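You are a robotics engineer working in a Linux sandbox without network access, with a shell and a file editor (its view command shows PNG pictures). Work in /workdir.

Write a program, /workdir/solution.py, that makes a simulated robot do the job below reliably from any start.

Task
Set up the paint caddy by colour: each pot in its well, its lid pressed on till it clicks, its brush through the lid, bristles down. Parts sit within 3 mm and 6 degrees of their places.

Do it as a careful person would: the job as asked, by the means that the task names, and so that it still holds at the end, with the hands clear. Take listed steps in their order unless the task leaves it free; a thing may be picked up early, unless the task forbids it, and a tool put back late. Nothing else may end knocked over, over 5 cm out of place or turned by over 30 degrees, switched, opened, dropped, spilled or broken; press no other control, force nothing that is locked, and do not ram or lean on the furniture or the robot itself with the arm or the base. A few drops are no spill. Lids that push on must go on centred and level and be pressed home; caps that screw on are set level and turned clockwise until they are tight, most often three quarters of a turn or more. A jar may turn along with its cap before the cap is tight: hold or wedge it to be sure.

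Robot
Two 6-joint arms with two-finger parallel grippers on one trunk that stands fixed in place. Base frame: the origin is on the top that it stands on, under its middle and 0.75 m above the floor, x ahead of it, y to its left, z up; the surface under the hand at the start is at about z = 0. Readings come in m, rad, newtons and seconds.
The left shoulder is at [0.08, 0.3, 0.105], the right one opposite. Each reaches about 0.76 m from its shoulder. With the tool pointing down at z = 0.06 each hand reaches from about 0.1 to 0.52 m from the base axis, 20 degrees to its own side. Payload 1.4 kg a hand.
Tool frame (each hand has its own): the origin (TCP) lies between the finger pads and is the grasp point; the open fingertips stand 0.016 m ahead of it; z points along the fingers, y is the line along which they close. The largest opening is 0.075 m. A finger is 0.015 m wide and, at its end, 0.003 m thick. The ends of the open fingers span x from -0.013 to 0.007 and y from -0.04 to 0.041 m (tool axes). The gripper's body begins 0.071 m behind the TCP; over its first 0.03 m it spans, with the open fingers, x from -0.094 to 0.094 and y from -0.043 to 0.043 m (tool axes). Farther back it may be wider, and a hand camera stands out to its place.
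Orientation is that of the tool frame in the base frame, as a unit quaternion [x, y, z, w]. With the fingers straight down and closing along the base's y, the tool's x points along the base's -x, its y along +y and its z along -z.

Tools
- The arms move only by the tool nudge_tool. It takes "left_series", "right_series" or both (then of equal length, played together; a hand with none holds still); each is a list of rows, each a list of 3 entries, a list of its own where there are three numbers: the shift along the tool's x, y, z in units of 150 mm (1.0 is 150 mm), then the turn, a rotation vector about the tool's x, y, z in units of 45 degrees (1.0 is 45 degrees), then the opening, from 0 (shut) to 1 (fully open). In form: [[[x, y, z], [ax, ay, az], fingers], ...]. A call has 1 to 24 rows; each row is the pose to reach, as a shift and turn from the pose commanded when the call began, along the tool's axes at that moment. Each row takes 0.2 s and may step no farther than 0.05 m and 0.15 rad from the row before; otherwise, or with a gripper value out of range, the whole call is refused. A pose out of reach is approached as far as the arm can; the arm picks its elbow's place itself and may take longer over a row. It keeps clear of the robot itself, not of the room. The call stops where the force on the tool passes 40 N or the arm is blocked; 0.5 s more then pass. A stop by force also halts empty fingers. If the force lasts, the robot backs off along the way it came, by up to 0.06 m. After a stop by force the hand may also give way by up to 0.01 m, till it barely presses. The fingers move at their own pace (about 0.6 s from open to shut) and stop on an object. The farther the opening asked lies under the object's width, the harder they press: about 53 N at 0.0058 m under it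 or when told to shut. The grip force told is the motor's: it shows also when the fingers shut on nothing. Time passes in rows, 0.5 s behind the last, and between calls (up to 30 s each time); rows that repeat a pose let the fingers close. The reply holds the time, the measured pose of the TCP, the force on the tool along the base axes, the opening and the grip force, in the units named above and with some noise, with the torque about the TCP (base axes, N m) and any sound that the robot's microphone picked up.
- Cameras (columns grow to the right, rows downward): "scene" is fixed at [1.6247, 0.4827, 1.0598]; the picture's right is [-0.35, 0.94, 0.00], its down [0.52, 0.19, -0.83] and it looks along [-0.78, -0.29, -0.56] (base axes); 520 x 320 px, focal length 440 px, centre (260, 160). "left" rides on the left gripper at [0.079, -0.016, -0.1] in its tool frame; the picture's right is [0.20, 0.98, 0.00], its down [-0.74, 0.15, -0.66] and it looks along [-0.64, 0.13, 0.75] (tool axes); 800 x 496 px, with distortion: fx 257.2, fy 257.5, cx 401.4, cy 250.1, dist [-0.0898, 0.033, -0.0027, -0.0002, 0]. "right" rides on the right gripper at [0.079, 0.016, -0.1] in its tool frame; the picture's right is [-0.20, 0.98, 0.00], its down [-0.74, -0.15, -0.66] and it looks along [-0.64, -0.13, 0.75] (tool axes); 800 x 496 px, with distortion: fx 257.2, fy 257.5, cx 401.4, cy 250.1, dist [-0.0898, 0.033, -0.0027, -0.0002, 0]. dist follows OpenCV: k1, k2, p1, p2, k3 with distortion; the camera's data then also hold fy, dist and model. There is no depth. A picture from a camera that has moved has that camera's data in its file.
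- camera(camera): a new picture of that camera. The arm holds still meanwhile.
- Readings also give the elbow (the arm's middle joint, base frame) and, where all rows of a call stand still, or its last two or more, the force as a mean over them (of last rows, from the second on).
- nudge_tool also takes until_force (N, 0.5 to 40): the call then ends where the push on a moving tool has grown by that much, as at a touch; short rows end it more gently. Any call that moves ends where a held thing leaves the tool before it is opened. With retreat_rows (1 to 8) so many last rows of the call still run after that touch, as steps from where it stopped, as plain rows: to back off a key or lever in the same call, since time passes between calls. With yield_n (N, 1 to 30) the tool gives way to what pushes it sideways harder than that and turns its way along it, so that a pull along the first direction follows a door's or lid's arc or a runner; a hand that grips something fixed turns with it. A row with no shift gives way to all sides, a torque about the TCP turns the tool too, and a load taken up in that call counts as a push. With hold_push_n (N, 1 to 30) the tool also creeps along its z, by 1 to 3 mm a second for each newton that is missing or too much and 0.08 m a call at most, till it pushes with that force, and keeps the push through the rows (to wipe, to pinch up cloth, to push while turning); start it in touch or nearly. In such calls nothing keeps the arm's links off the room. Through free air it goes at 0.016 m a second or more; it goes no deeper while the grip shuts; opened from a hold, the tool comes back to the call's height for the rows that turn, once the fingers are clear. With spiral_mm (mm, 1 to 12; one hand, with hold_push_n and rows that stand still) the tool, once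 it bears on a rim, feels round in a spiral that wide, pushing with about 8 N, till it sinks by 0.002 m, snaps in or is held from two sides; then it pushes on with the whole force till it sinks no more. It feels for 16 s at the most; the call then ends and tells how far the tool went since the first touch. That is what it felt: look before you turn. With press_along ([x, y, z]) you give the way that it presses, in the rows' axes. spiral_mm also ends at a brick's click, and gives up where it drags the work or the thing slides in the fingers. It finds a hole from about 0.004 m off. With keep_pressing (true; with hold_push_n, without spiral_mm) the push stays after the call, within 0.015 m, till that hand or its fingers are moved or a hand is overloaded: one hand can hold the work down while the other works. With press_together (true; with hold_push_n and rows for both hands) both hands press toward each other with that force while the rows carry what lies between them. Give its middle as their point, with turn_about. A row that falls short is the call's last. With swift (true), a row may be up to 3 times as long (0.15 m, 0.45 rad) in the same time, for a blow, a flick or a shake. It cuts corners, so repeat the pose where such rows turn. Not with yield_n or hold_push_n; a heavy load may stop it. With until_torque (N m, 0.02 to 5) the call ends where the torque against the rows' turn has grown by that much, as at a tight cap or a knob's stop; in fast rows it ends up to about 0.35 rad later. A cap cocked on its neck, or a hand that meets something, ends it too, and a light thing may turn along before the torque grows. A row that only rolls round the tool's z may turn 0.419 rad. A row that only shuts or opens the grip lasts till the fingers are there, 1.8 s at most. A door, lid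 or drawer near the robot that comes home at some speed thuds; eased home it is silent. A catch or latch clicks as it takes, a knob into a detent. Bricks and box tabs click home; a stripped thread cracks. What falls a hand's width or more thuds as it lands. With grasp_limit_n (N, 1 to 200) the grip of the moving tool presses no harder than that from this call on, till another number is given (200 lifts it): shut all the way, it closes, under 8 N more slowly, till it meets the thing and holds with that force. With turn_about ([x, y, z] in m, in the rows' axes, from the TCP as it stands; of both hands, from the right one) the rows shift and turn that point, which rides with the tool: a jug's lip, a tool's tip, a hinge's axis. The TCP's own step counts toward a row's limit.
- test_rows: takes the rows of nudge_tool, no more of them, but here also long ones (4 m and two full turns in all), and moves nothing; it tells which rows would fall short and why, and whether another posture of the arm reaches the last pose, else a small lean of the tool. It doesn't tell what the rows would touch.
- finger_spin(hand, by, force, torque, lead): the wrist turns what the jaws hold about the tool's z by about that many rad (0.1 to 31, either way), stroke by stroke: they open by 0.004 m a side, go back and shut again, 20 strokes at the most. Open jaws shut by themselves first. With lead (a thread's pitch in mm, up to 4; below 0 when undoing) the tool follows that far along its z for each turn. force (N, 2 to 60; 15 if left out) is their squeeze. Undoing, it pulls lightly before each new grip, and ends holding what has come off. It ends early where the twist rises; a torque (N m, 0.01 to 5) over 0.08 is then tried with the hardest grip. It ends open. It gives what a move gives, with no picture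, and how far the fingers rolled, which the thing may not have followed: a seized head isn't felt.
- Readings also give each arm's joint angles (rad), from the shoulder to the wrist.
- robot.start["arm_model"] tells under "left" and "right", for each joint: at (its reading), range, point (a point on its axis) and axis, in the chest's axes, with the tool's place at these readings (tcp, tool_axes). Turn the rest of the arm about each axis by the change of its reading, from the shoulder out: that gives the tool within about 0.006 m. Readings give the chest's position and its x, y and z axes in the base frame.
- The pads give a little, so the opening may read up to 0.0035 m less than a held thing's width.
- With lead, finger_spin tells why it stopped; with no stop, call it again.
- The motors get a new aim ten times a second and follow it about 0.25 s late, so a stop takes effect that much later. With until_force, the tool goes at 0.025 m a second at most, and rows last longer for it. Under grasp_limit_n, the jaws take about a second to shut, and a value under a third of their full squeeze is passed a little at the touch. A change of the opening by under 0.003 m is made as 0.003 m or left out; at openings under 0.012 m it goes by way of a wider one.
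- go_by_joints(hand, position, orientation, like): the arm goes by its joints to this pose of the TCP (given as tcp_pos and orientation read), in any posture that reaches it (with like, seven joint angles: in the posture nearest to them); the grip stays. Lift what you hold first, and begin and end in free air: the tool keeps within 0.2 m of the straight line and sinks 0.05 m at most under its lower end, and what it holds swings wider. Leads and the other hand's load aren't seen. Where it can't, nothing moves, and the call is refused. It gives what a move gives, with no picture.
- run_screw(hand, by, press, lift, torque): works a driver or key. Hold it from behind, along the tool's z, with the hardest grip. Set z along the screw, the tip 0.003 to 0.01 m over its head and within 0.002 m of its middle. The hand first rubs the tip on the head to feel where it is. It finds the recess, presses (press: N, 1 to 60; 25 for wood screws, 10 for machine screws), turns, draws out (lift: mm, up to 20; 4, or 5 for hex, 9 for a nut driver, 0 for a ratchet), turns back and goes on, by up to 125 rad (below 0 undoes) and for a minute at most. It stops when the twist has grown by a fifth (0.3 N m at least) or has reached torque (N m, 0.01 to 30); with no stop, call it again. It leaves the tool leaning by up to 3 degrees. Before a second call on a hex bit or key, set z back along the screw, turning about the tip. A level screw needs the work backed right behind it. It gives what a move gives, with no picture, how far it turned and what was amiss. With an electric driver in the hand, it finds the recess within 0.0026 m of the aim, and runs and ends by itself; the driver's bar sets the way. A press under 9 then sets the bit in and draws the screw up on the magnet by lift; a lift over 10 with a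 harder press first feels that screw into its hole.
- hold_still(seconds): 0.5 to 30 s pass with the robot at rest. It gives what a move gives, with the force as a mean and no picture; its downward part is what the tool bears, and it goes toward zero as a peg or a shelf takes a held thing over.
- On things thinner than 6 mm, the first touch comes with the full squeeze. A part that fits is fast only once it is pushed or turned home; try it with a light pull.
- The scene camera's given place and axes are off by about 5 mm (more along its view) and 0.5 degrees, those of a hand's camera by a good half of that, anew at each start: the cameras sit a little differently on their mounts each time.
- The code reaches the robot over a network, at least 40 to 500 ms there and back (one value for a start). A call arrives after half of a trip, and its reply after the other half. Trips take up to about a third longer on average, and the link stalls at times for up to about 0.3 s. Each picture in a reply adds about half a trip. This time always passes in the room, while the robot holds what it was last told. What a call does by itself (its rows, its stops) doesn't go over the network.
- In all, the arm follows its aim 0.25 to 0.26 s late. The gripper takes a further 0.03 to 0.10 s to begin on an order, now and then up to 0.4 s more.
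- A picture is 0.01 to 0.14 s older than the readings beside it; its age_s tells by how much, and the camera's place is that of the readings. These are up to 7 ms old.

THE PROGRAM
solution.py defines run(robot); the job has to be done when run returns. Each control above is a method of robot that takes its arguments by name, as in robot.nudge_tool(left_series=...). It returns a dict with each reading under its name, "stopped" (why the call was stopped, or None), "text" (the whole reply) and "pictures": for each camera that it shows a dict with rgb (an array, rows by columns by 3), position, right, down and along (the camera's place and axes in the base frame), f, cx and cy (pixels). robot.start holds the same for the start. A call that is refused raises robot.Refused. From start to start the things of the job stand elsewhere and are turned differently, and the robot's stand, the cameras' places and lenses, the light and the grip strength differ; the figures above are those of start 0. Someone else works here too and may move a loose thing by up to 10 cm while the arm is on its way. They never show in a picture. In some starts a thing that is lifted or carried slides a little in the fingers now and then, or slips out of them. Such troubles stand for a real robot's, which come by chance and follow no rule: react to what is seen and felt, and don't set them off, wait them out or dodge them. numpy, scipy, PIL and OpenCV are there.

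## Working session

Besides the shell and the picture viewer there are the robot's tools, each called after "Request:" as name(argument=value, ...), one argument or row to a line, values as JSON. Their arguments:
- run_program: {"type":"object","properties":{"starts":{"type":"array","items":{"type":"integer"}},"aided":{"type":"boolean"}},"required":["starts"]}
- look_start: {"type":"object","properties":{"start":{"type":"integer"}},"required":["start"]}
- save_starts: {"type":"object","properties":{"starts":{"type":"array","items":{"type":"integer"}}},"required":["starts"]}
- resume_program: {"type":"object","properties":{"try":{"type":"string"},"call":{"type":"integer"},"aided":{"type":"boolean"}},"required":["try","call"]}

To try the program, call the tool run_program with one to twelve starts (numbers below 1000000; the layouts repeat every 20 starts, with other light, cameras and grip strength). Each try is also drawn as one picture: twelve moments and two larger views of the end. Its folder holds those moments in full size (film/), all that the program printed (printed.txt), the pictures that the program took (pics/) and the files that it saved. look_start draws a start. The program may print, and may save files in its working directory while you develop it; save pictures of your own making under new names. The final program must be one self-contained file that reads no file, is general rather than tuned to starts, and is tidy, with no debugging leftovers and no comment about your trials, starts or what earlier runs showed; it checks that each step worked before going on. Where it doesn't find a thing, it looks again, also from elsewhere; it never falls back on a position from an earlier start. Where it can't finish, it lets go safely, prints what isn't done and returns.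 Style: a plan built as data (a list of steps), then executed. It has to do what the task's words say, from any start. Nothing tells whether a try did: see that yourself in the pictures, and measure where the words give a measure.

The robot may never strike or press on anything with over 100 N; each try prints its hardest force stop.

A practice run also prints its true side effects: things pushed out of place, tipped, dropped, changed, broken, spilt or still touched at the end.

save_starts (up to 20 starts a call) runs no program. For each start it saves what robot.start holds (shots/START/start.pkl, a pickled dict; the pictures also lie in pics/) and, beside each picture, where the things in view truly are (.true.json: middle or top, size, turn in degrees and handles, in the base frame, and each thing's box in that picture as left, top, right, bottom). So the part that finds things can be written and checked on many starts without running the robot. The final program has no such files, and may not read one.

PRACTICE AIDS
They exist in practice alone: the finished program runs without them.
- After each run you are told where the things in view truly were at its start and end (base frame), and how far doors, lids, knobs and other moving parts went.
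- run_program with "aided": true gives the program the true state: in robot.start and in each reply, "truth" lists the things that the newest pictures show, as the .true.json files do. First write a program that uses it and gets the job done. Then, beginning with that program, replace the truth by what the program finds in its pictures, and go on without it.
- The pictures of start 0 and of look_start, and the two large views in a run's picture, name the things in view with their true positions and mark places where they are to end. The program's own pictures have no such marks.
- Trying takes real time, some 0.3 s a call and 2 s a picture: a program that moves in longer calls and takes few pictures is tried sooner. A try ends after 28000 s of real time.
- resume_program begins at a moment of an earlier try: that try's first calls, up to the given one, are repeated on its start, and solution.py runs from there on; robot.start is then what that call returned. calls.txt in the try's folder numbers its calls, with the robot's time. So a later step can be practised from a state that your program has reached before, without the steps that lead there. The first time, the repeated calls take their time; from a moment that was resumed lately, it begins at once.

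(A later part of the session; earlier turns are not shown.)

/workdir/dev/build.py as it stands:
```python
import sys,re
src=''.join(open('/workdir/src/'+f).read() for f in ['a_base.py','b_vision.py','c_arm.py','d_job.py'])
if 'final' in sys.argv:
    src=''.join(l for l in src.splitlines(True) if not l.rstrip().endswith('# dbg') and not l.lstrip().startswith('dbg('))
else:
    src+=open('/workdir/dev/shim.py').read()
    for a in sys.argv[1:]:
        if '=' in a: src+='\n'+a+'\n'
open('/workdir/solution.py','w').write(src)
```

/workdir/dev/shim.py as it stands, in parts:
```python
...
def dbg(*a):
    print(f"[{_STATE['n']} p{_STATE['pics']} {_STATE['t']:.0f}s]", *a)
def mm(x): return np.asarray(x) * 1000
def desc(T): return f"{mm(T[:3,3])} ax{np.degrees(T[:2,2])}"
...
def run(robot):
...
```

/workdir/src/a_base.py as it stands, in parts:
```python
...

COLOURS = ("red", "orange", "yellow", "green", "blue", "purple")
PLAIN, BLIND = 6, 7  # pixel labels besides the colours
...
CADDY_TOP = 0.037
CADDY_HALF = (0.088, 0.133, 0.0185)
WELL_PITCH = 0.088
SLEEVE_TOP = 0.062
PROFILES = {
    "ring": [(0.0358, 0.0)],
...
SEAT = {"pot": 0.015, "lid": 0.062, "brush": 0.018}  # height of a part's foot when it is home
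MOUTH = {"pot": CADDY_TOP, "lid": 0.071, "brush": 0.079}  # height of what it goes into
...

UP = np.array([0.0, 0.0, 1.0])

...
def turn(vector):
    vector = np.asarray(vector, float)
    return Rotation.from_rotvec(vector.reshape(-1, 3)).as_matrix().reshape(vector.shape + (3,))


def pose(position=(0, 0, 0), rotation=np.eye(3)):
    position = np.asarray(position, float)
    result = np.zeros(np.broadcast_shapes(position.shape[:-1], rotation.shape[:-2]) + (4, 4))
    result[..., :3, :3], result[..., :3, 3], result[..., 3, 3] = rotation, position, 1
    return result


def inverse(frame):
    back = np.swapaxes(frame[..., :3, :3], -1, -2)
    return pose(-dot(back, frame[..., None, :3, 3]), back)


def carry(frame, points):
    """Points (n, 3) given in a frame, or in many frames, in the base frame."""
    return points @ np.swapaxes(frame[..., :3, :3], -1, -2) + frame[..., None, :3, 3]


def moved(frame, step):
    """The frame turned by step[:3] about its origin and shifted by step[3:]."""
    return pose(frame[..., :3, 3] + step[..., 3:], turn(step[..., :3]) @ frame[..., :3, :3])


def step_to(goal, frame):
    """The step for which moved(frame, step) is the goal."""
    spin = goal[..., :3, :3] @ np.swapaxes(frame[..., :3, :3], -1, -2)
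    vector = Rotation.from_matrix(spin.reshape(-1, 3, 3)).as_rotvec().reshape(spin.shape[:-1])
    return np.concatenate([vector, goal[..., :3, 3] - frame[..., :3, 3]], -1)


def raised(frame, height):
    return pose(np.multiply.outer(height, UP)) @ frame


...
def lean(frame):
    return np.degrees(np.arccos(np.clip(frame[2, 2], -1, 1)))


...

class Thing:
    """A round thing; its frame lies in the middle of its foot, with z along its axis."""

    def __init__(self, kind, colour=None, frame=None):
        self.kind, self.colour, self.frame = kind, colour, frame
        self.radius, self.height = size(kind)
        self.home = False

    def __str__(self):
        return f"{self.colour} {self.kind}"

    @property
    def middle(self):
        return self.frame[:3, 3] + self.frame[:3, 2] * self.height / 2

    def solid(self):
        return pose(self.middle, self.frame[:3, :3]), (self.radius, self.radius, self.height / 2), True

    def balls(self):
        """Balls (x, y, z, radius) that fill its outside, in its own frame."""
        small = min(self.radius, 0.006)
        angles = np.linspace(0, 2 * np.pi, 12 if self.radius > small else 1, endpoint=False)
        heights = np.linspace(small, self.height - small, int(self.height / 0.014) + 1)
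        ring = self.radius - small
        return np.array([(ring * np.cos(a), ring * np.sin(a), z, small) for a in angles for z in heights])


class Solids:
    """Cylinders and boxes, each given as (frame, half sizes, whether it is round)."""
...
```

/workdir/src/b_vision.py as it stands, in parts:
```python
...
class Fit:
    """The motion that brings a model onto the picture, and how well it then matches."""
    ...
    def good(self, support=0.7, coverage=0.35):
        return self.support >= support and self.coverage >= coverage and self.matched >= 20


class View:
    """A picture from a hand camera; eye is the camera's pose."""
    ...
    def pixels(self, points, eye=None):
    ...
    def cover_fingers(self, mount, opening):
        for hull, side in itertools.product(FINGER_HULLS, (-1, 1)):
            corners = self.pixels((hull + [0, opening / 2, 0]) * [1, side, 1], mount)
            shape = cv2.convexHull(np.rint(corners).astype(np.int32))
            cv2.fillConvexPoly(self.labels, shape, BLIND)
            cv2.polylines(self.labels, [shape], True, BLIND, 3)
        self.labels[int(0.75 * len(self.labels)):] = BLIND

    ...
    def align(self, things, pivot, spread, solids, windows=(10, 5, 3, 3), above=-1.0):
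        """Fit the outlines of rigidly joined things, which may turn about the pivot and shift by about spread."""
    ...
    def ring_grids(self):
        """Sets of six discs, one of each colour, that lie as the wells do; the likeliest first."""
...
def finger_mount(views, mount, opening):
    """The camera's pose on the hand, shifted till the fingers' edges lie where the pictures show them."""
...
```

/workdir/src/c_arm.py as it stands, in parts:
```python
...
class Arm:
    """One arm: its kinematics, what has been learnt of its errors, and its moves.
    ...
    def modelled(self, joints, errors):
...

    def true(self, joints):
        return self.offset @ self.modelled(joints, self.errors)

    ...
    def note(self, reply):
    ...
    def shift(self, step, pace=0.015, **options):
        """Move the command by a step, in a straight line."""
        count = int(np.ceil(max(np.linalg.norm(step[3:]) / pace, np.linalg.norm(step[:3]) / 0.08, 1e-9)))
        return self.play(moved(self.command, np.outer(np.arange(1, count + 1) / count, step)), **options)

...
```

View /workdir/v.png

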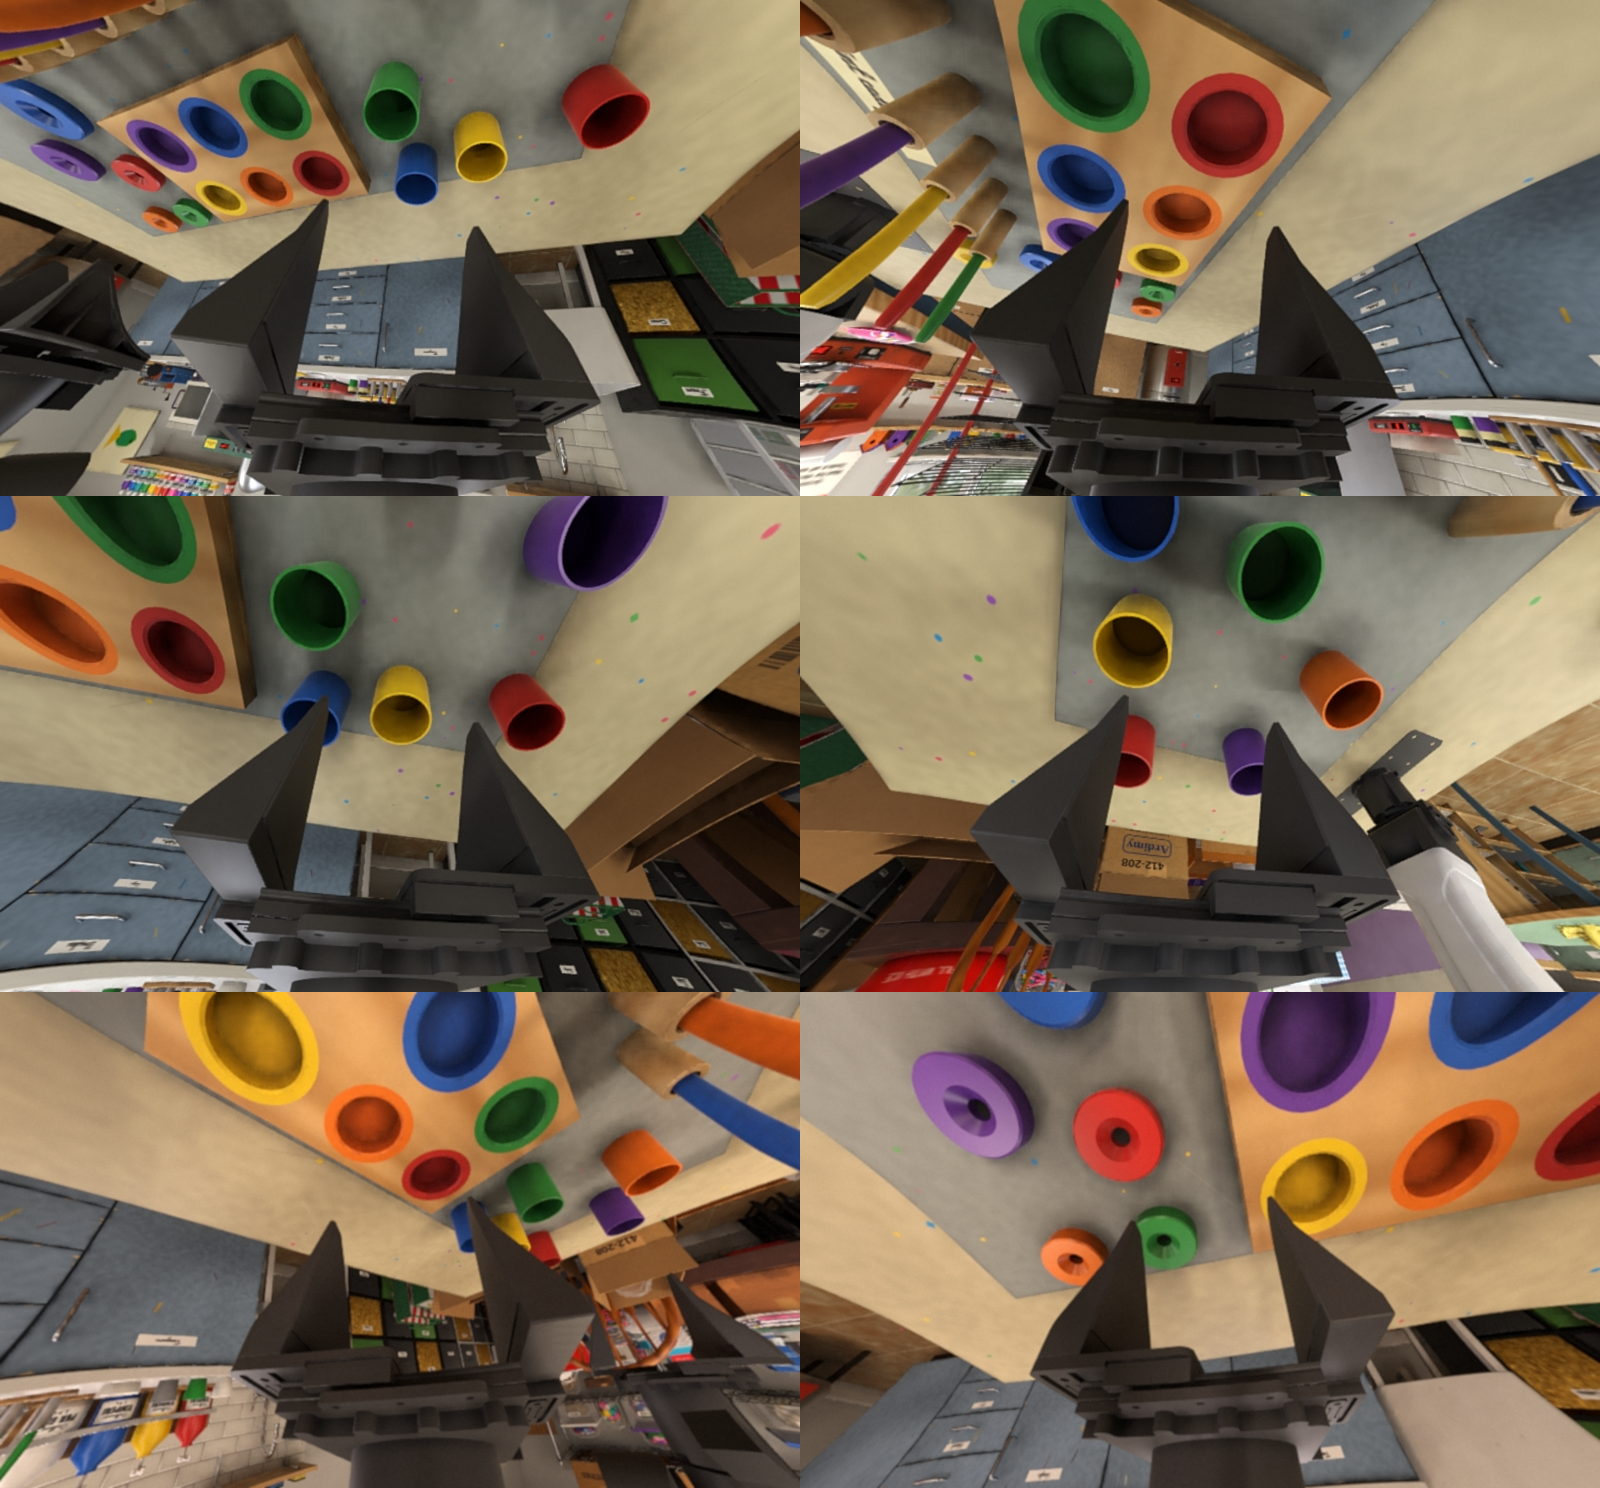

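```bash
cd /workdir; python3 - <<'E'
import re
s=open('src/a_base.py').read()
s=s.replace('''WELL_PITCH = 0.088
''','''WELL_PITCH = 0.088
WELLS = WELL_PITCH * np.array([(i - 0.5, j - 1, 0) for i in range(2) for j in range(3)])
''')
s=s.replace('''COLOURS = (''','''KINDS = ("pot", "lid", "brush")
COLOURS = (''')
s=s.replace('''        self.home = False
''','''        self.home, self.last_seen = False, None
''')
open('src/a_base.py','w').write(s)
E
cat > src/c2_table.py <<'E'

# ---------------------------------------------------------------- what lies on the table

class Table:
    """What is known of the caddy and the parts, and how pictures add to it."""

    def __init__(self, arms):
        self.arms, self.caddy, self.layout, self.sleeves = arms, None, None, []
        self.parts = {(kind, colour): Thing(kind, colour) for kind in KINDS for colour in COLOURS}

    def rings(self, caddy, layout=None):
        return [Thing("ring", colour, caddy @ pose(well)) for colour, well in zip(layout or self.layout, WELLS)]

    def seat(self, thing):
        """Where the foot of a part belongs."""
        well = carry(self.caddy, WELLS)[self.layout.index(thing.colour)]
        return np.r_[well[:2], SEAT[thing.kind]]

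    def solids(self, *without):
        solids = [(pose((0, 0, 0.5)), (0.05, 0.05, 0.5), True)]
        if self.caddy is not None:
            solids.append((raised(self.caddy, -CADDY_HALF[2]), CADDY_HALF, False))
        things = [*self.parts.values(), *self.sleeves]
        return Solids(solids + [t.solid() for t in things if t.frame is not None and t not in without])

    def spot_caddy(self, view):
        """The caddy's pose as this picture has it, found from nothing but the rings' colours."""
        for discs in view.ring_grids()[:6]:
            layout, centres = [COLOURS[d[0]] for d in discs], np.array([d[1] for d in discs])
            if self.layout not in (None, layout):
                continue
            across = centres[3:].mean(0) - centres[:3].mean(0)
            frame = pose(centres.mean(0), turn(UP * np.arctan2(across[1], across[0])))

            def misses(step):
                return np.r_[np.ravel(view.pixels(carry(moved(frame, step), WELLS)) - view.pixels(centres)), step / LOOSE]

            frame = moved(frame, least_squares(misses, np.zeros(6), x_scale=LOOSE).x)
            fit = view.align(self.rings(frame, layout), frame[:3, 3], LOOSE, Solids([Table(()).pole]))
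            if fit.good(0.8, 0.6) and lean(fit.motion @ frame) < 10:
                self.layout = layout
                return fit.motion @ frame
        return None
E
echo
```

```text
(no output)
```

```bash
cd /workdir; python3 - <<'E'
import pickle
st,L=pickle.load(open('runs/003_start7/log.pkl','rb'))
print(len(L)); 
print(L[0][0]); print(L[0][1]['text']); print(list(L[0][1])); print(L[1][0], list(L[1][1]), list(L[1][1]['pictures']['left']))
print(L[1][1]['truth'])
print(st['arm_model']['left'])
E
cat runs/004_start7/printed.txt | cut -c1-220 | tail -75
```

```text
38
('move', 'left', array([0.38, 0.29, 0.22]), array([[-0.98480775,  0.        ,  0.17364818],
       [ 0.        ,  1.        ,  0.        ],
       [-0.17364818,  0.        , -0.98480775]]))
time: 1.3
left_tcp_pos: [0.3831, 0.2909, 0.1947]
left_orientation: [0.003, 0.998, -0.005, 0.065]
left_ft_force: [0.1, 0.2, -2.2]
left_torque: [-0.02, -0.08, 0.02]
left_finger_gap: 0.075
left_grasp_force: 0.0
left_joint angles: [0.023, 0.297, 0.0, 1.187, 1.529, 1.564, 0.017]
left_elbow: [0.157, 0.298, 0.358]
left hand out of reach, approached as far as the arm can: row 3 (row 3: joint 4 at its end (1 is at the shoulder); short by 0.018 m and 0.035 rad)
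right_tcp_pos: [0.3878, -0.2202, 0.1225]
right_orientation: [-0.003, 1.0, 0.004, -0.012]
right_ft_force: [0.3, 0.5, -0.3]
right_torque: [-0.01, -0.01, 0.02]
right_finger_gap: 0.075
right_grasp_force: 0.0
right_joint angles: [0.206, 0.447, 0.0, 1.292, 1.426, 1.557, 0.201]
right_elbow: [0.1911, -0.2729, 0.3429]
left joints allow a turn about the tool's z of: [2.094, -2.094]
chest position: [0.0, 0.0001, 0.1052]
chest axes: [[1.0, 0.0, 0.0], [0.0, 1.0, 0.0], [0.0, 0.0, 1.0]]
['stopped', 'text', 'time', 'left_tcp_pos', 'left_orientation', 'left_ft_force', 'left_torque', 'left_finger_gap', 'left_grasp_force', 'left_joint angles', 'left_elbow', 'left hand out of reach, approached as far as the arm can', 'right_tcp_pos', 'right_orientation', 'right_ft_force', 'right_torque', 'right_finger_gap', 'right_grasp_force', 'right_joint angles', 'right_elbow', "left joints allow a turn about the tool's z of", 'chest position', 'chest axes', 'truth', 'pictures']
('cam', 'left') ['stopped', 'text', 'taken', 'truth', 'pictures'] ['position', 'right', 'down', 'along', 'f', 'cx', 'cy', 'fy', 'dist', 'model', 'age_s', 'rgb']
[{'name': 'non-spill pot', 'centre': [0.424, 0.314, 0.037], 'size': [0.05, 0.05, 0.056], 'yaw': -75.0, 'tilt': 0, 'foot_top_z': [0.009, 0.065]}, {'name': 'stubby brush', 'centre': [0.25, -0.15, 0.084], 'size': [0.011, 0.011, 0.15], 'yaw': 0.0, 'tilt': 0, 'foot_top_z': [0.009, 0.159]}, {'name': 'non-spill pot', 'centre': [0.267, 0.183, 0.037], 'size': [0.05, 0.05, 0.056], 'yaw': 23.0, 'tilt': 0, 'foot_top_z': [0.009, 0.065]}, {'name': 'stubby brush', 'centre': [0.25, 0.0, 0.084], 'size': [0.011, 0.011, 0.15], 'yaw': 0.0, 'tilt': 0, 'foot_top_z': [0.009, 0.159]}, {'name': 'non-spill pot', 'centre': [0.441, 0.203, 0.037], 'size': [0.05, 0.05, 0.056], 'yaw': 14.0, 'tilt': 0,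 'foot_top_z': [0.009, 0.065]}, {'name': 'stubby brush', 'centre': [0.25, -0.1, 0.084], 'size': [0.011, 0.011, 0.15], 'yaw': 0.0, 'tilt': 0, 'foot_top_z': [0.009, 0.159]}, {'name': 'non-spill pot', 'centre': [0.373, 0.13, 0.037], 'size': [0.05, 0.05, 0.056], 'yaw': 0.0, 'tilt': 0, 'foot_top_z': [0.009, 0.065]}, {'name': 'stubby brush', 'centre': [0.25, -0.2, 0.084], 'size': [0.011, 0.011, 0.15], 'yaw': 0.0, 'tilt': 0, 'foot_top_z': [0.009, 0.159]}, {'name': 'non-spill pot', 'centre': [0.461, 0.13, 0.037], 'size': [0.05, 0.05, 0.056], 'yaw': 0.0, 'tilt': 0, 'foot_top_z': [0.009, 0.065]}, {'name': 'stubby brush', 'centre': [0.25, 0.05, 0.084], 'size': [0.011, 0.011, 0.15], 'yaw': 0.0, 'tilt': 0, 'foot_top_z': [0.009, 0.159]}, {'name': 'non-spill pot', 'centre': [0.301, 0.289, 0.037], 'size': [0.05, 0.05, 0.056], 'yaw': -70.0, 'tilt': 0, 'foot_top_z': [0.009, 0.065]}, {'name': 'stubby brush', 'centre': [0.25, -0.05, 0.084], 'size': [0.011, 0.011, 0.15], 'yaw': 0.0, 'tilt': 0, 'foot_top_z': [0.009, 0.159]}, {'name': 'funnel lid', 'centre': [0.373, -0.28, 0.017], 'size': [0.057, 0.057, 0.016], 'yaw': 0.0, 'tilt': 0, 'foot_top_z': [0.009, 0.026]}, {'name': 'funnel lid', 'centre': [0.461, -0.365, 0.017], 'size': [0.057, 0.057, 0.016], 'yaw': 0.0, 'tilt': 0, 'foot_top_z': [0.009, 0.026]}, {'name': 'funnel lid', 'centre': [0.183, -0.32, 0.017], 'size': [0.057, 0.057, 0.016], 'yaw': -161.0, 'tilt': 0, 'foot_top_z': [0.009, 0.026]}, {'name': 'funnel lid', 'centre': [0.461, -0.28, 0.017], 'size': [0.057, 0.057, 0.016], 'yaw': 0.0, 'tilt': 0, 'foot_top_z': [0.009, 0.026]}]
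{'at': [0.0096, 0.43878, 0.0, 1.32087, 1.39015, 1.55875, 0.01117], 'range': [[-2.58309, 3.01942], [-1.53589, 2.05949], [0.0, 0.0], [0.03491, 3.05433], [-1.53589, 1.53589], [0.03491, 3.10669], [-2.05949, 2.05949]], 'point': [[0.06, 0.3, -0.0409], [0.08, 0.2998, 0.0], [0.08, 0.2998, 0.0], [0.1922, 0.2987, 0.239], [0.4441, 0.2963, 0.252], [0.4829, 0.2959, 0.1776], [0.4432, 0.2959, 0.1427]], 'axis': [[0.0, 0.0, -1.0], [0.0096, 1.0, 0.0], [0.0, 0.0, 0.0], [0.0096, 1.0, 0.0], [0.0096, 1.0, 0.0], [0.9999, -0.0096, -0.0082], [0.0083, 0.012, 0.9999]], 'slides': [False, False, False, False, False, False, False], 'tcp': [0.3981, 0.2943, 0.012], 'tool_axes': [[-1.0, -0.0016, 0.0083], [-0.0017, 0.9999, -0.0119], [-0.0083, -0.012, -0.9999]]}
right_joint angles: [0.206, 0.447, 0.0, 1.292, 1.426, 1.557, 0.201]
right_elbow: [0.1911, -0.2729, 0.3429]
chest position: [0.0, 0.0001, 0.1052]
chest axes: [[1.0, 0.0, 0.0], [0.0, 1.0, 0.0], [0.0, 0.0, 1.0]]
hold left [0.42 0.28 0.15] e [ 0.5  0.  -1.6] dq [ -2  16 -15  15  -4  -5] [0.5, -0.2, 0.5] [-0.02, -0.01, -0.01] None [] 2.8 
time: 2.8
left_tcp_pos: [0.4205, 0.28, 0.1484]
left_orientation: [0.003, 0.992, -0.001, 0.123]
left_ft_force: [0.5, -0.2, 0.5]
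left_mean force: [1.2, 0.33, 0.62]
left_torque: [-0.02, -0.01, -0.01]
left_finger_gap: 0.075
left_grasp_force: 0.0
left_joint angles: [0.054, 0.288, 0.0, 1.388, 1.22, 1.581, 0.049]
left_elbow: [0.155, 0.295, 0.358]
right_tcp_pos: [0.3878, -0.2202, 0.1225]
right_orientation: [-0.003, 1.0, 0.004, -0.012]
right_ft_force: [-0.1, 1.5, -0.9]
right_mean force: [-0.23, -0.04, -0.08]
right_torque: [-0.03, -0.01, 0.02]
right_finger_gap: 0.075
right_grasp_force: 0.0
right_joint angles: [0.206, 0.447, 0.0, 1.292, 1.426, 1.557, 0.201]
right_elbow: [0.1911, -0.2729, 0.3429]
chest position: [0.0, 0.0001, 0.1052]
chest axes: [[1.0, 0.0, 0.0], [0.0, 1.0, 0.0], [0.0, 0.0, 1.0]]
goj right [ 0.42 -0.28  0.15] e [ 0.5  2.3 -2.2] dq [  2  16 -14  11  -5   9] [0.7, 0.2, 0.9] [0.05, 0.01, -0.01] None [] 3.8 
move left [0.42 0.28 0.13] e [-1.4  0.7 -2.3] dq [-4  5  4  2 -5 -5] [1.6, -0.3, 0.8] [0.02, 0.05, -0.01] None [] 5.1 
move left [0.42  0.28  0.125] e [-1.2  0.2 -2.4] dq [-2  6  2  4 -5 -5] [2.0, -0.1, 1.2] [0.01, 0.02, -0.03] None [] 6.5 
move left [0.42  0.28  0.127] e [-1.2 -0.2 -4.3] dq [-2  5 10 -4 -5 -3] [0.5, -0.4, -0.4] [0.04, -0.02, 0.0] None [] 7.8 
move left [0.42  0.28  0.129] e [-1.7 -0.3 -4.1] dq [-2  5  9 -2 -4 -3] [-0.2, -0.3, -0.6] [0.0, 0.0, -0.04] None [] 9.1 
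move left [0.42  0.28  0.133] e [ 0.3 -0.2 -1.7] dq [-2  4  2 -3 -4 -3] [-1.4, 0.0, -1.5] [-0.01, -0.03, 0.01] None [] 10.4 
move left [0.42  0.28  0.141] e [ 0.1 -0.1 -1. ] dq [-2  1  3 -4 -5 -3] [-1.7, 0.4, -0.9] [0.01, -0.02, -0.01] None [] 11.8 
move left [0.42  0.28  0.149] e [ 0.   0.4 -0.2] dq [-2 -2  4 -4 -5 -3] [-2.2, -0.2, -1.4] [-0.03, -0.01, -0.01] None [] 13.1 
move left [0.42  0.28  0.157] e [-0.9  0.4 -0.5] dq [ -4  -7  12 -10  -5  -3] [-1.7, 0.4, -1.9] [-0.01, -0.04, 0.0] None [] 14.4 
move left [0.42  0.3   0.157] e [-0.1 -0.8  0.5] dq [ 5 -5  5 -5  7  7] [-1.9, -1.0, -1.1] [0.01, -0.02, 0.09] None [] 15.8 
move left [0.42  0.302 0.157] e [-0.1 -0.7  0.6] dq [ 3 -5  5 -5  9  7] [-1.2, -0.6, -0.9] [0.03, -0.01, 0.02] None [] 17.1 
move left [0.42  0.3   0.157] e [-0.2  0.3  0.4] dq [ 2 -5  5 -5  7  3] [-1.6, 0.3, -1.6] [0.04, 0.0, 0.04] None [] 18.5 
move left [0.42  0.298 0.157] e [-0.1  1.5  0.7] dq [-1 -5  5 -5  6 -2] [-1.8, 0.7, -2.1] [0.01, -0.03, 0.0] None [] 19.8 
move left [0.42  0.294 0.157] e [-0.1  1.6  0.7] dq [-3 -3  3 -4  3 -6] [-1.0, 0.1, -0.2] [0.04, -0.02, 0.03] None [] 21.1 
move left [0.42  0.286 0.157] e [-0.3  0.2  0.6] dq [-1 -4  4 -4 -1 -7] [-1.3, -0.7, -0.9] [0.0, -0.06, 0.02] None [] 22.5 
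move left [0.42  0.278 0.157] e [-0.5  1.   0.7] dq [-5 -6  7 -5 -7 -8] [-1.8, 0.4, -0.7] [-0.02, 0.01, -0.02] None [] 23.8 
move left [0.44  0.278 0.157] e [-2.2 -0.7 -0.1] dq [  0 -16  23 -13  -6  -5] [-2.4, -0.1, -0.7] [0.0, -0.04, 0.0] None [] 25.1 
move left [0.442 0.278 0.157] e [-1.3 -0.6  1. ] dq [  0 -12  14  -9  -6  -5] [-1.9, 0.4, -0.5] [-0.04, 0.01, -0.04] None [] 26.5 
move left [0.44  0.278 0.157] e [ 0.7 -0.4  1.1] dq [ 0 -4  2 -5 -6 -5] [-0.6, 0.1, 0.4] [-0.05, -0.03, -0.02] None [] 27.9 
move left [0.438 0.278 0.157] e [ 2.6 -0.2  1.2] dq [ -2   5 -10  -2  -6  -5] [0.4, 0.3, 0.9] [-0.01, 0.0, -0.01] None [] 29.2 
move left [0.434 0.278 0.157] e [ 2.1 -0.4 -3.4] dq [ -1  18 -13   4  -6  -6] [2.6, 0.0, 1.2] [0.0, -0.01, -0.02] None [] 30.5 
move left [0.426 0.278 0.157] e [ 0.8  0.4 -1.7] dq [ -2  19 -20  18  -6  -7] [1.4, -0.1, 2.4] [-0.01, 0.05, -0.02] None [] 31.9 
move left [0.418 0.278 0.157] e [ 0.   0.3 -1.5] dq [ -3  17 -18  17  -7  -7] [1.8, 0.4, 1.8] [-0.02, 0.0, 0.01] None [] 33.2 
hold left [0.418 0.278 0.157] e [-0.1  0.2 -1.6] dq [ -3  15 -16  17  -7  -7] [2.1, 0.2, 0.5] [0.0, 0.01, -0.01] None [] 34.9 
hold left [0.418 0.278 0.157] e [-0.2  0.2 -1.6] dq [ -3  15 -16  17  -7  -7] [1.7, -1.0, 0.9] [0.0, 0.06, -0.03] None [] 36.7 
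move left [0.44 0.1  0.15] e [2.  1.3 3.2] dq [ -5 -25  30 -27  -3  -5] [-3.3, 2.0, -0.5] [-0.09, -0.07, 0.01] None [] 39.0 
move right [ 0.42 -0.2   0.2 ] e [-0.9 -2.7 -4. ] dq [-3  8 -2 12 12  5] [1.6, 0.0, 0.5] [-0.04, -0.01, -0.03] None [] 41.7 
move right [ 0.42 -0.04  0.2 ] e [-2.7 -3.7 -1.1] dq [ -2 -15  19   0   7  -3] [-0.2, -0.7, 0.0] [0.0, 0.03, 0.02] None [] 43.9 
move left [0.44 0.1  0.15] e [ 4.2  0.3 -7.3] dq [ -8 -17  65 -25  37 237] [2.4, -1.1, 0.6] [-0.03, -0.03, -0.01] None ['left hand out of reach, approached as far as the arm can'] 46.9 UNREACH
move left [0.44 0.1  0.15] e [ 4.1  0.3 -7.3] dq [ -8 -17  65 -25  37 234] [1.7, -1.6, 0.6] [-0.01, -0.05, -0.03] None [] 49.6 UNREACH
move left [0.44 0.1  0.15] e [ 4.   0.1 -7.2] dq [ -7 -17  65 -25  37 234] [1.9, -0.9, 0.4] [0.02, -0.03, 0.0] None [] 52.1 UNREACH
move left [0.42 0.2  0.15] e [-24.6 -10.5  -5. ] dq [ 43 -76 121 -33  58 255] [1.7, -1.0, 0.8] [-0.01, 0.06, -0.03] None [] 55.5 
move right [ 0.42 -0.2   0.2 ] e [ 2.2  2.5 -2.7] dq [ -1  15  -8   1 -15 -12] [0.5, -0.1, -0.2] [0.02, -0.02, 0.03] None [] 57.6 
move left [0.36 0.25 0.15] e [-32.9 -24.6  -3.8] dq [104 -93 106   5  76 314] [2.8, -1.3, 0.2] [-0.01, 0.02, -0.08] None [] 59.8 
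move left [0.36 0.25 0.05] e [-32.7 -21.8   1.4] dq [  93 -119  118   -6   76  316] [-0.1, 0.3, 1.4] [-0.01, 0.01, 0.0] None [] 61.5 
move left [0.36  0.25  0.045] e [-33.1 -21.7   0.4] dq [  93 -114  118   -5   76  316] [-0.1, 0.2, 0.0] [-0.02, 0.04, 0.02] None [] 63.4 
move left [0.36 0.25 0.04] e [-31.7 -22.4   1.8] dq [  95 -111  111   -3   76  318] [-0.1, 0.3, 0.7] [0.0, 0.03, 0.0] None [] 65.0 
move left [0.36  0.25  0.035] e [-32.4 -21.7   1.9] dq [  93 -115  112   -1   76  318] [0.8, 0.3, 1.1] [-0.04, 0.02, -0.03] None [] 66.5 
move left [0.36 0.25 0.03] e [-31.6 -22.6   2.7] dq [  95 -112  108    0   76  318] [0.2, -0.6, 0.9] [0.0, 0.03, -0.03] None [] 68.0 
move left [0.36 0.25 0.02] e [-32.2 -22.3   7.4] dq [  95 -121  100   18   76  318] [0.6, 0.2, 8.5] [0.03, 0.1, 0.02] None [] 69.5 
move left [0.36 0.25 0.01] e [-32.4 -22.8  16.7] dq [  95 -137   76   55   76  318] [-1.8, 1.3, 16.2] [0.02, 0.17, -0.01] None [] 71.5 
move left [0.36 0.25 0.  ] e [-32.3 -22.5  26.2] dq [  95 -159   60   89   76  318] [-2.8, 1.7, 24.2] [0.02, 0.27, 0.02] None [] 73.3 
move left [ 0.36  0.25 -0.01] e [-33.3 -22.3  32.9] dq [  95 -176   49  119   76  318] [-4.7, 2.0, 28.8] [0.06, 0.27, -0.03] None [] 75.3 
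move left [0.36 0.25 0.  ] e [-32.3 -22.7  26. ] dq [  95 -166   68   81   76  318] [-5.1, 1.9, 23.5] [0.03, 0.21, 0.02] None [] 77.2 
move left [0.36 0.25 0.01] e [-32.2 -22.3  16.5] dq [  95 -149   90   42   76  318] [-3.5, 1.3, 15.9] [0.03, 0.13, 0.0] None [] 78.7 
move left [0.36 0.25 0.02] e [-31.9 -21.6   7.2] dq [  92 -132  112    4   76  318] [-3.8, 0.9, 8.1] [0.0, -0.01, 0.03] None [] 80.2 
move left [0.36 0.25 0.03] e [-34.2 -21.1  -1.8] dq [  93 -117  133  -21   76  318] [-2.1, -0.1, 0.0] [-0.02, 0.02, -0.02] None [] 81.8 
move left [0.36 0.25 0.04] e [-35.2 -21.5  -6.5] dq [  93 -104  137  -26   76  318] [-0.8, 0.6, -0.5] [-0.03, 0.02, -0.02] None [] 83.3 
move left [0.36 0.25 0.07] e [-34.7 -20.6  -8.2] dq [ 90 -97 132 -19  76 316] [0.8, 0.5, -1.0] [0.0, -0.01, -0.02] None [] 84.9 
```

```bash
cd /workdir; python3 - <<'E'
s=open('src/a_base.py').read()
s=s.replace('''UP = np.array''','''# Spreads of a turn and a shift.
LOOSE = np.repeat([0.1, 0.05], 3)
SLACK = np.repeat([0.004, 0.001], 3)
FREE = np.repeat([0.15, 0.01], 3)
STANDING = np.array([0.002, 0.002, 0.002, 0.01, 0.01, 0.0004])

UP = np.array''')
open('src/a_base.py','w').write(s)
s=open('dev/build.py').read()
s=s.replace("'c_arm.py',","'c_arm.py','c2_table.py',")
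open('dev/build.py','w').write(s)
E
cat > src/c2_table.py <<'E'

# ---------------------------------------------------------------- the table

class Table:
    """What is known of the caddy and the parts, and how pictures add to it."""

    def __init__(self):
        self.caddy, self.layout, self.sleeves = None, None, {}
        self.parts = {(kind, colour): Thing(kind, colour) for kind in KINDS for colour in COLOURS}

    def rings(self, caddy, layout=None):
        return [Thing("ring", colour, caddy @ pose(well)) for colour, well in zip(layout or self.layout, WELLS)]

    def seat(self, thing):
        """Where the foot of a part belongs."""
        well = carry(self.caddy, WELLS)[self.layout.index(thing.colour)]
        return np.r_[well[:2], SEAT[thing.kind]]

    def solids(self, *without):
        solids = [POLE] if self.caddy is None else [POLE, (raised(self.caddy, -CADDY_HALF[2]), CADDY_HALF, False)]
        things = [*self.parts.values(), *self.sleeves.values()]
        return Solids(solids + [t.solid() for t in things if t.frame is not None and t not in without])

    def spot_caddy(self, view):
        """The caddy's pose as the picture has it, found from nothing but the rings' colours."""
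        for discs in view.ring_grids()[:6]:
            layout, centres = [COLOURS[d[0]] for d in discs], np.array([d[1] for d in discs])
            if self.layout not in (None, layout):
                continue
            across = centres[3:].mean(0) - centres[:3].mean(0)
            frame = pose(centres.mean(0), turn(UP * np.arctan2(across[1], across[0])))

            def misses(step):
                wells = carry(moved(frame, step), WELLS)
                return np.r_[np.ravel(view.pixels(wells) - view.pixels(centres)), 3 * step / LOOSE]

            frame = moved(frame, least_squares(misses, np.zeros(6), x_scale=LOOSE).x)
            fit = view.align(self.rings(frame, layout), frame[:3, 3], LOOSE, Solids([POLE]))
            dbg("spot", layout, desc(fit.motion @ frame), fit)
            if fit.good(0.7, 0.6) and lean(fit.motion @ frame) < 10:
                self.layout = layout
                return fit.motion @ frame
        return None

    def sight(self, arm, view, guess):
        """Note where the picture has the caddy, as evidence of the arm's errors."""
        solids = self.solids() if guess is self.caddy else Solids([POLE])
        fit = view.align(self.rings(guess), guess[:3, 3], LOOSE / 5, solids)
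        dbg("sight", arm.name, fit, "off", mm(step_to(fit.motion @ guess, guess)))
        if not fit.good(0.7, 0.1):
            return False
        noise = np.linalg.inv(fit.information + np.diag(LOOSE ** -2)) + np.diag(SLACK ** 2)
        arm.sightings.append((arm.joints, view.eye, fit.motion @ guess, np.linalg.cholesky(np.linalg.inv(noise)).T))
        return True

    def calibrate(self, arms):
        """Fit the errors of the arms and the caddy's place to all sightings."""
        def caddy(values):
            return pose((*values[:2], CADDY_TOP), turn(UP * values[2]))

        def misses(values):
            return np.concatenate([arm.misses(errors, caddy(values))
                                   for arm, errors in zip(arms, np.split(values[3:], len(arms)))])

        start = np.r_[self.caddy[:2, 3], np.arctan2(self.caddy[1, 0], self.caddy[0, 0])]
        values = least_squares(misses, np.concatenate([start] + [arm.errors for arm in arms]), x_scale=0.01).x
        self.caddy = caddy(values)
        for arm, errors in zip(arms, np.split(values[3:], len(arms))):
            arm.errors = errors

    def anchor(self, arm, view):
        """Correct the arm's idea of its own pose by the rings in view."""
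        if not self.sight(arm, view, self.caddy):
            return False
        arm.errors = least_squares(arm.misses, arm.errors, args=(self.caddy,), x_scale=0.01, loss="soft_l1").x
        view.eye = arm.here @ arm.mount
        fit = view.align(self.rings(self.caddy), arm.here[:3, 3], SLACK, self.solids(), (3, 3))
        arm.offset = inverse(fit.motion)
        view.eye = arm.here @ arm.mount
        return True

    def hidden_below(self, thing):
        """The height below which the part can't be seen where it is."""
        foot = thing.frame[:3, 3]
        if thing.kind != "brush" or lean(thing.frame) > 20:
            return -1.0
        return (MOUTH["brush"] if self.on_caddy(foot) else SLEEVE_TOP) + 0.004

    def on_caddy(self, points, margin=0.0):
        local = (points - self.caddy[:3, 3]) @ self.caddy[:3, :3]
        return (np.abs(local[..., :2]) < np.add(CADDY_HALF[:2], margin)).all(-1)

    def match(self, view, thing, frame, spread, windows=(10, 5, 3, 3)):
        """The part's pose in the picture, from a guess at it, and the fit."""
        probe = Thing(thing.kind, thing.colour, frame)
        fit = view.align([probe], probe.middle, spread, self.solids(thing), windows, self.hidden_below(probe))
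        return fit.motion @ frame, fit
E
cat >> dev/shim.py <<'E'
Fit.__repr__ = lambda f: f"<{f.matched} s{f.support:.2f} c{f.coverage:.2f}>"
E
python3 - <<'E'
s=open('/workdir/src/a_base.py').read()
s=s.replace('''class Thing:''','''POLE = (pose((0, 0, 0.5)), (0.05, 0.05, 0.5), True)  # the robot's trunk


class Thing:''')
open('/workdir/src/a_base.py','w').write(s)
s=open('/workdir/src/c_arm.py').read()
s=s.replace('''    def true(self, joints):''','''    def misses(self, errors, caddy):
        """How badly these errors explain the sightings of the caddy."""
        joints, eyes, seen, weights = (np.array(part) for part in zip(*self.sightings))
        expected = eyes @ inverse(self.modelled(joints, errors) @ self.mount) @ caddy
        return np.r_[np.ravel(weights @ step_to(expected, seen)[..., None]), errors / self.ERROR_SPREAD]

    def true(self, joints):''')
open('/workdir/src/c_arm.py','w').write(s)
E
cat > dev/lib.py <<'E'
import pickle,time,sys,json,glob,os
_src=''.join(open('/workdir/src/'+f).read() for f in ['a_base.py','b_vision.py','c_arm.py','c2_table.py','d_job.py'] if os.path.exists('/workdir/src/'+f))
if 'def run(' not in _src: _src+='\ndef run(robot): pass\n'
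open('/tmp/lib_src.py','w').write(_src+open('/workdir/dev/shim.py').read())
exec(compile(open('/tmp/lib_src.py').read(),'/tmp/lib_src.py','exec'))
def draw(view,scale=1,extra=()):
    im=cv2.resize(np.clip(view.image,0,255).astype(np.uint8)[...,::-1],None,fx=scale,fy=scale,interpolation=cv2.INTER_CUBIC).copy()
    for here,m,t in getattr(view,'drawn',[]):
        for p,a,b in zip(here,m,t):
            cv2.circle(im,tuple(np.rint((p+.5)*scale-.5).astype(int).tolist()),0 if scale<2 else 1,(255,255,255) if a else (255,0,255) if b else (255,255,0),-1)
    return im
E
cat > dev/t_vis.py <<'E'
exec(open('/workdir/dev/lib.py').read())
st,L=pickle.load(open('/workdir/runs/003_start7/log.pkl','rb'))
class R: start=st
arms={n:Arm(R,n) for n in ('left','right')}
shots=[]
for tag,r in L:
    if tag[0]=='move': arms[tag[1]].note(r)
    elif tag[1]!='scene':
        a=arms[tag[1]]; shots.append((a,a.joints,View(r['pictures'][a.name],None)))
for a in arms.values():
    a.mount=finger_mount([v for b,j,v in shots if b is a][:3],a.mount,.075); print(mm(a.mount[:3,3]))
T=Table()
for a,j,v in shots:
    a.joints=j; v.eye=a.here@a.mount; v.cover_fingers(a.mount,.075)
    t=time.time(); g=T.spot_caddy(v); t1=time.time()-t
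    if g is None and a.sightings: g=T.caddy
    if g is not None:
        if T.caddy is None: T.caddy=g
        if T.sight(a,v,g): T.calibrate([b for b in arms.values() if b.sightings])
        print(desc(T.caddy),round(t1,2),round(time.time()-t,2))
for a in arms.values():
    print(mm(a.errors)); print(a.misses(a.errors,T.caddy)[:-18].reshape(-1,6))
for a,j,v in shots:
    a.joints=j; a.offset=np.eye(4); v.eye=a.here@a.mount; v.drawn=[]; t=time.time(); T.anchor(a,v); print('  anchor',mm(step_to(a.here,a.modelled(j,a.errors))),round(time.time()-t,2))
pickle.dump(([(a.name,v.eye) for a,j,v in shots],T.caddy,T.layout),open('/tmp/eyes.pkl','wb'))
cv2.imwrite('/workdir/v.png',np.vstack([np.hstack([draw(shots[i][2])[:330] for i in p]) for p in ((2,4),(6,7),(13,14))]))
E
python3 dev/t_vis.py
```

```text
[ 74.9 -15.3 -93.4]
[  82.9   17.3 -102.2]
[0 p0 0s] spot ['purple', 'blue', 'green', 'yellow', 'orange', 'red'] [396.3 -80.5  40.5] ax[-2.2  0.4] <375 s0.98 c0.99>
[0 p0 0s] sight left <375 s0.98 c0.99> off [ 0.1 -0.  -0.  -0.   0.   0. ]
[381.6 -77.5  37. ] ax[0. 0.] 0.3 0.55
[0 p0 0s] spot ['purple', 'blue', 'green', 'yellow', 'orange', 'red'] [382.6 -77.5  39.8] ax[-0.   0.3] <357 s1.00 c0.93>
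[0 p0 0s] sight left <357 s1.00 c0.93> off [-0.  0. -0.  0. -0. -0.]
[384.5 -79.4  37. ] ax[0. 0.] 0.26 0.47
[0 p0 0s] sight left <339 s1.00 c0.88> off [-11.2  -7.5   2.6   2.8  -1.1   2.9]
[387.3 -79.7  37. ] ax[0. 0.] 0.16 0.39
[0 p0 0s] spot ['purple', 'blue', 'green', 'yellow', 'orange', 'red'] [382.  -79.2  32.5] ax[ 0.5 -0.5] <322 s0.97 c0.86>
[0 p0 0s] sight left <322 s0.97 c0.86> off [-0.   0.1 -0.  -0.  -0.   0. ]
[383.6 -75.2  37. ] ax[0. 0.] 0.27 0.51
[0 p0 0s] sight left <278 s0.94 c0.77> off [ 1.3 -0.  -2.7 -0.9 -1.3 -0.6]
[382.4 -74.9  37. ] ax[0. 0.] 0.17 0.41
[0 p0 0s] spot ['purple', 'blue', 'green', 'yellow', 'orange', 'red'] [385.5 -73.5  37.1] ax[-0.  -0.2] <351 s0.97 c0.94>
[0 p0 0s] sight left <351 s0.97 c0.94> off [ 0.   0.1  0.  -0.   0.   0. ]
[381.4 -74.3  37. ] ax[0. 0.] 0.3 0.55
[0 p0 0s] sight left <149 s1.00 c0.39> off [12.7 11.6  0.8 -3.3 -0.5 -3.4]
[381.6 -76.9  37. ] ax[0. 0.] 0.17 0.46
[0 p0 0s] sight left <148 s1.00 c0.39> off [ 3.8  5.8  2.1 -0.8 -0.2 -1.8]
[381.7 -77.2  37. ] ax[0. 0.] 0.15 0.27
[0 p0 0s] sight left <0 s0.00 c0.00> off [0. 0. 0. 0. 0. 0.]
[381.7 -77.2  37. ] ax[0. 0.] 0.12 0.18
[0 p0 0s] sight left <0 s0.00 c0.00> off [0. 0. 0. 0. 0. 0.]
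[381.7 -77.2  37. ] ax[0. 0.] 0.11 0.15
[0 p0 0s] spot ['purple', 'blue', 'green', 'yellow', 'orange', 'red'] [390.5 -82.   32. ] ax[0.6 2.2] <359 s1.00 c0.93>
[0 p0 0s] sight right <359 s1.00 c0.93> off [-0.  -0.1 -0.  -0.   0.  -0. ]
[390.6 -70.2  37. ] ax[0. 0.] 0.2 0.74
[0 p0 0s] sight right <284 s1.00 c0.74> off [ 5.8 -1.   1.   0.   0.8  1.5]
[391.9 -69.1  37. ] ax[0. 0.] 0.17 0.55
[0 p0 0s] sight right <286 s1.00 c0.74> off [ 0.3 -3.7  1.7  1.1 -0.9  0.5]
[393.2 -68.1  37. ] ax[0. 0.] 0.12 0.44
[0 p0 0s] sight right <302 s1.00 c0.79> off [-1.7  0.2 -6.2  0.1 -3.1  0.5]
[393.8 -67.8  37. ] ax[0. 0.] 0.11 0.52
[0 p0 0s] sight right <205 s1.00 c0.53> off [-0.4  4.6 -2.8 -1.5 -2.7 -0.1]
[391.6 -69.5  37. ] ax[0. 0.] 0.15 0.52
[0 p0 0s] sight right <119 s1.00 c0.31> off [-6.4  3.4 -1.4 -0.5 -1.5 -0.7]
[391.  -70.2  37. ] ax[0. 0.] 0.15 0.75
[-22.1   5.7 -45.8  40.4  -3.8   3.5  43.4  55.2 100.9   8.4   8.2   0.6   4.   -1.6  -0.7   0.4  -0.4  -0.9]
[[ 0.2 -0.1  0.8  0.9  1.3 -1. ]
 [ 0.7 -0.8  0.   0.9  0.3 -0.4]
 [ 2.2  1.2 -0.2 -2.5 -0.1 -2.8]
 [-0.6 -0.8  0.8  1.3 -1.   1.5]
 [-0.2 -0.   1.   0.6  0.5  0.4]
 [-0.  -0.1 -1.  -2.1 -1.3 -0.4]
 [-0.5 -1.  -0.5  0.5  0.1  1.3]
 [-0.5 -0.9 -0.5  0.5 -0.   1.3]]
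[  3.4 -29.1   6.  -22.5 -12.4  40.   38.6  27.4  34.2  -3.   -2.    1.9  -0.4   1.3  -1.5  -0.4   0.4  -1.6]
[[ 0.5 -0.2 -0.4 -0.3 -0.7  0.5]
 [-0.4 -0.4 -0.6  0.5 -1.3  0. ]
 [-0.2  0.4 -0.9 -0.3 -0.5 -0.2]
 [ 0.1  0.2  0.9 -0.3  1.7 -0.8]
 [ 0.  -0.5  0.5  0.1  0.2 -0.3]
 [ 0.9 -0.5  0.3  0.3  0.9  0.3]]
[0 p0 0s] sight left <110 s1.00 c0.29> off [ 9.6  2.3 -2.9 -2.1  0.6 -3.7]
  anchor [-5.6 -1.7  2.5  0.3  0.2  0.6] 0.17
[0 p0 0s] sight right <305 s1.00 c0.79> off [-3.8  1.1 -1.8 -0.4 -1.4 -1.3]
  anchor [ 2.1 -0.4  1.3  0.3  0.5  0.3] 0.27
[0 p0 0s] sight left <375 s0.98 c0.99> off [-2.7 -0.1 -2.9 -0.5 -1.3  1.7]
  anchor [ 2.3 -0.   2.3 -0.1  0.6 -0.5] 0.26
[0 p0 0s] sight left <357 s1.00 c0.93> off [-3.5  4.6  0.6 -0.5  0.   0.5]
  anchor [ 2.2 -2.7 -0.8 -0.1 -0.4 -0.2] 0.25
[0 p0 0s] sight left <339 s1.00 c0.88> off [-9.7 -6.1  1.4  3.6  0.1  3.4]
  anchor [ 7.2  4.3 -1.3 -2.1 -1.2 -1.9] 0.27
[0 p0 0s] sight left <322 s0.97 c0.86> off [ 2.   4.  -3.2 -0.9  0.8 -2. ]
  anchor [-1.3 -1.9  2.5  0.1 -0.3  1.3] 0.21
[0 p0 0s] sight left <278 s0.94 c0.77> off [-0.9 -0.7 -3.1  0.1 -0.8 -0.3]
  anchor [ 0.7  0.5  2.7 -0.2  0.6  0.2] 0.14
[0 p0 0s] sight left <351 s0.97 c0.94> off [0.4 0.3 5.  2.4 1.6 0.4]
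  anchor [-0.4  0.5 -4.7 -1.3 -1.4 -0.3] 0.13
[0 p0 0s] sight left <149 s1.00 c0.39> off [ 1.1  3.1  2.7  0.2 -0.3 -1.1]
  anchor [-1.3 -2.  -2.   0.3  0.3  0.4] 0.14
[0 p0 0s] sight left <148 s1.00 c0.39> off [ 0.7  1.9  2.4  0.2 -0.2 -0.8]
  anchor [-0.9 -1.4 -1.8  0.2  0.2  0.3] 0.13
[0 p0 0s] sight left <0 s0.00 c0.00> off [0. 0. 0. 0. 0. 0.]
  anchor [0. 0. 0. 0. 0. 0.] 0.04
[0 p0 0s] sight left <0 s0.00 c0.00> off [0. 0. 0. 0. 0. 0.]
  anchor [0. 0. 0. 0. 0. 0.] 0.06
[0 p0 0s] sight right <359 s1.00 c0.93> off [-0.5  0.5  2.3  0.3  1.3 -0. ]
  anchor [ 0.1 -0.1 -1.8 -0.3 -0.8  0. ] 0.26
[0 p0 0s] sight right <284 s1.00 c0.74> off [ 1.9  2.   2.6 -0.6  1.1 -0.1]
  anchor [-1.4 -1.2 -2.   0.3 -0.7  0.1] 0.22
[0 p0 0s] sight right <286 s1.00 c0.74> off [ 0.4 -1.9  3.3  0.5 -0.2  0. ]
  anchor [-0.2  1.3 -2.8 -0.2  0.1 -0. ] 0.23
[0 p0 0s] sight right <302 s1.00 c0.79> off [-0.7 -1.3 -4.4  0.3 -2.4  0.8]
  anchor [ 0.2  0.7  3.6  0.1  1.9 -0.6] 0.27
[0 p0 0s] sight right <205 s1.00 c0.53> off [ 1.   2.6 -2.4  0.1 -0.1  0.5]
  anchor [-0.6 -1.4  1.9  0.2  0.2 -0.2] 0.24
[0 p0 0s] sight right <119 s1.00 c0.31> off [-4.8  2.5 -1.2 -0.4 -0.9 -0.2]
  anchor [ 2.2 -1.2  0.9  0.3  0.6 -0.1] 0.23
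```

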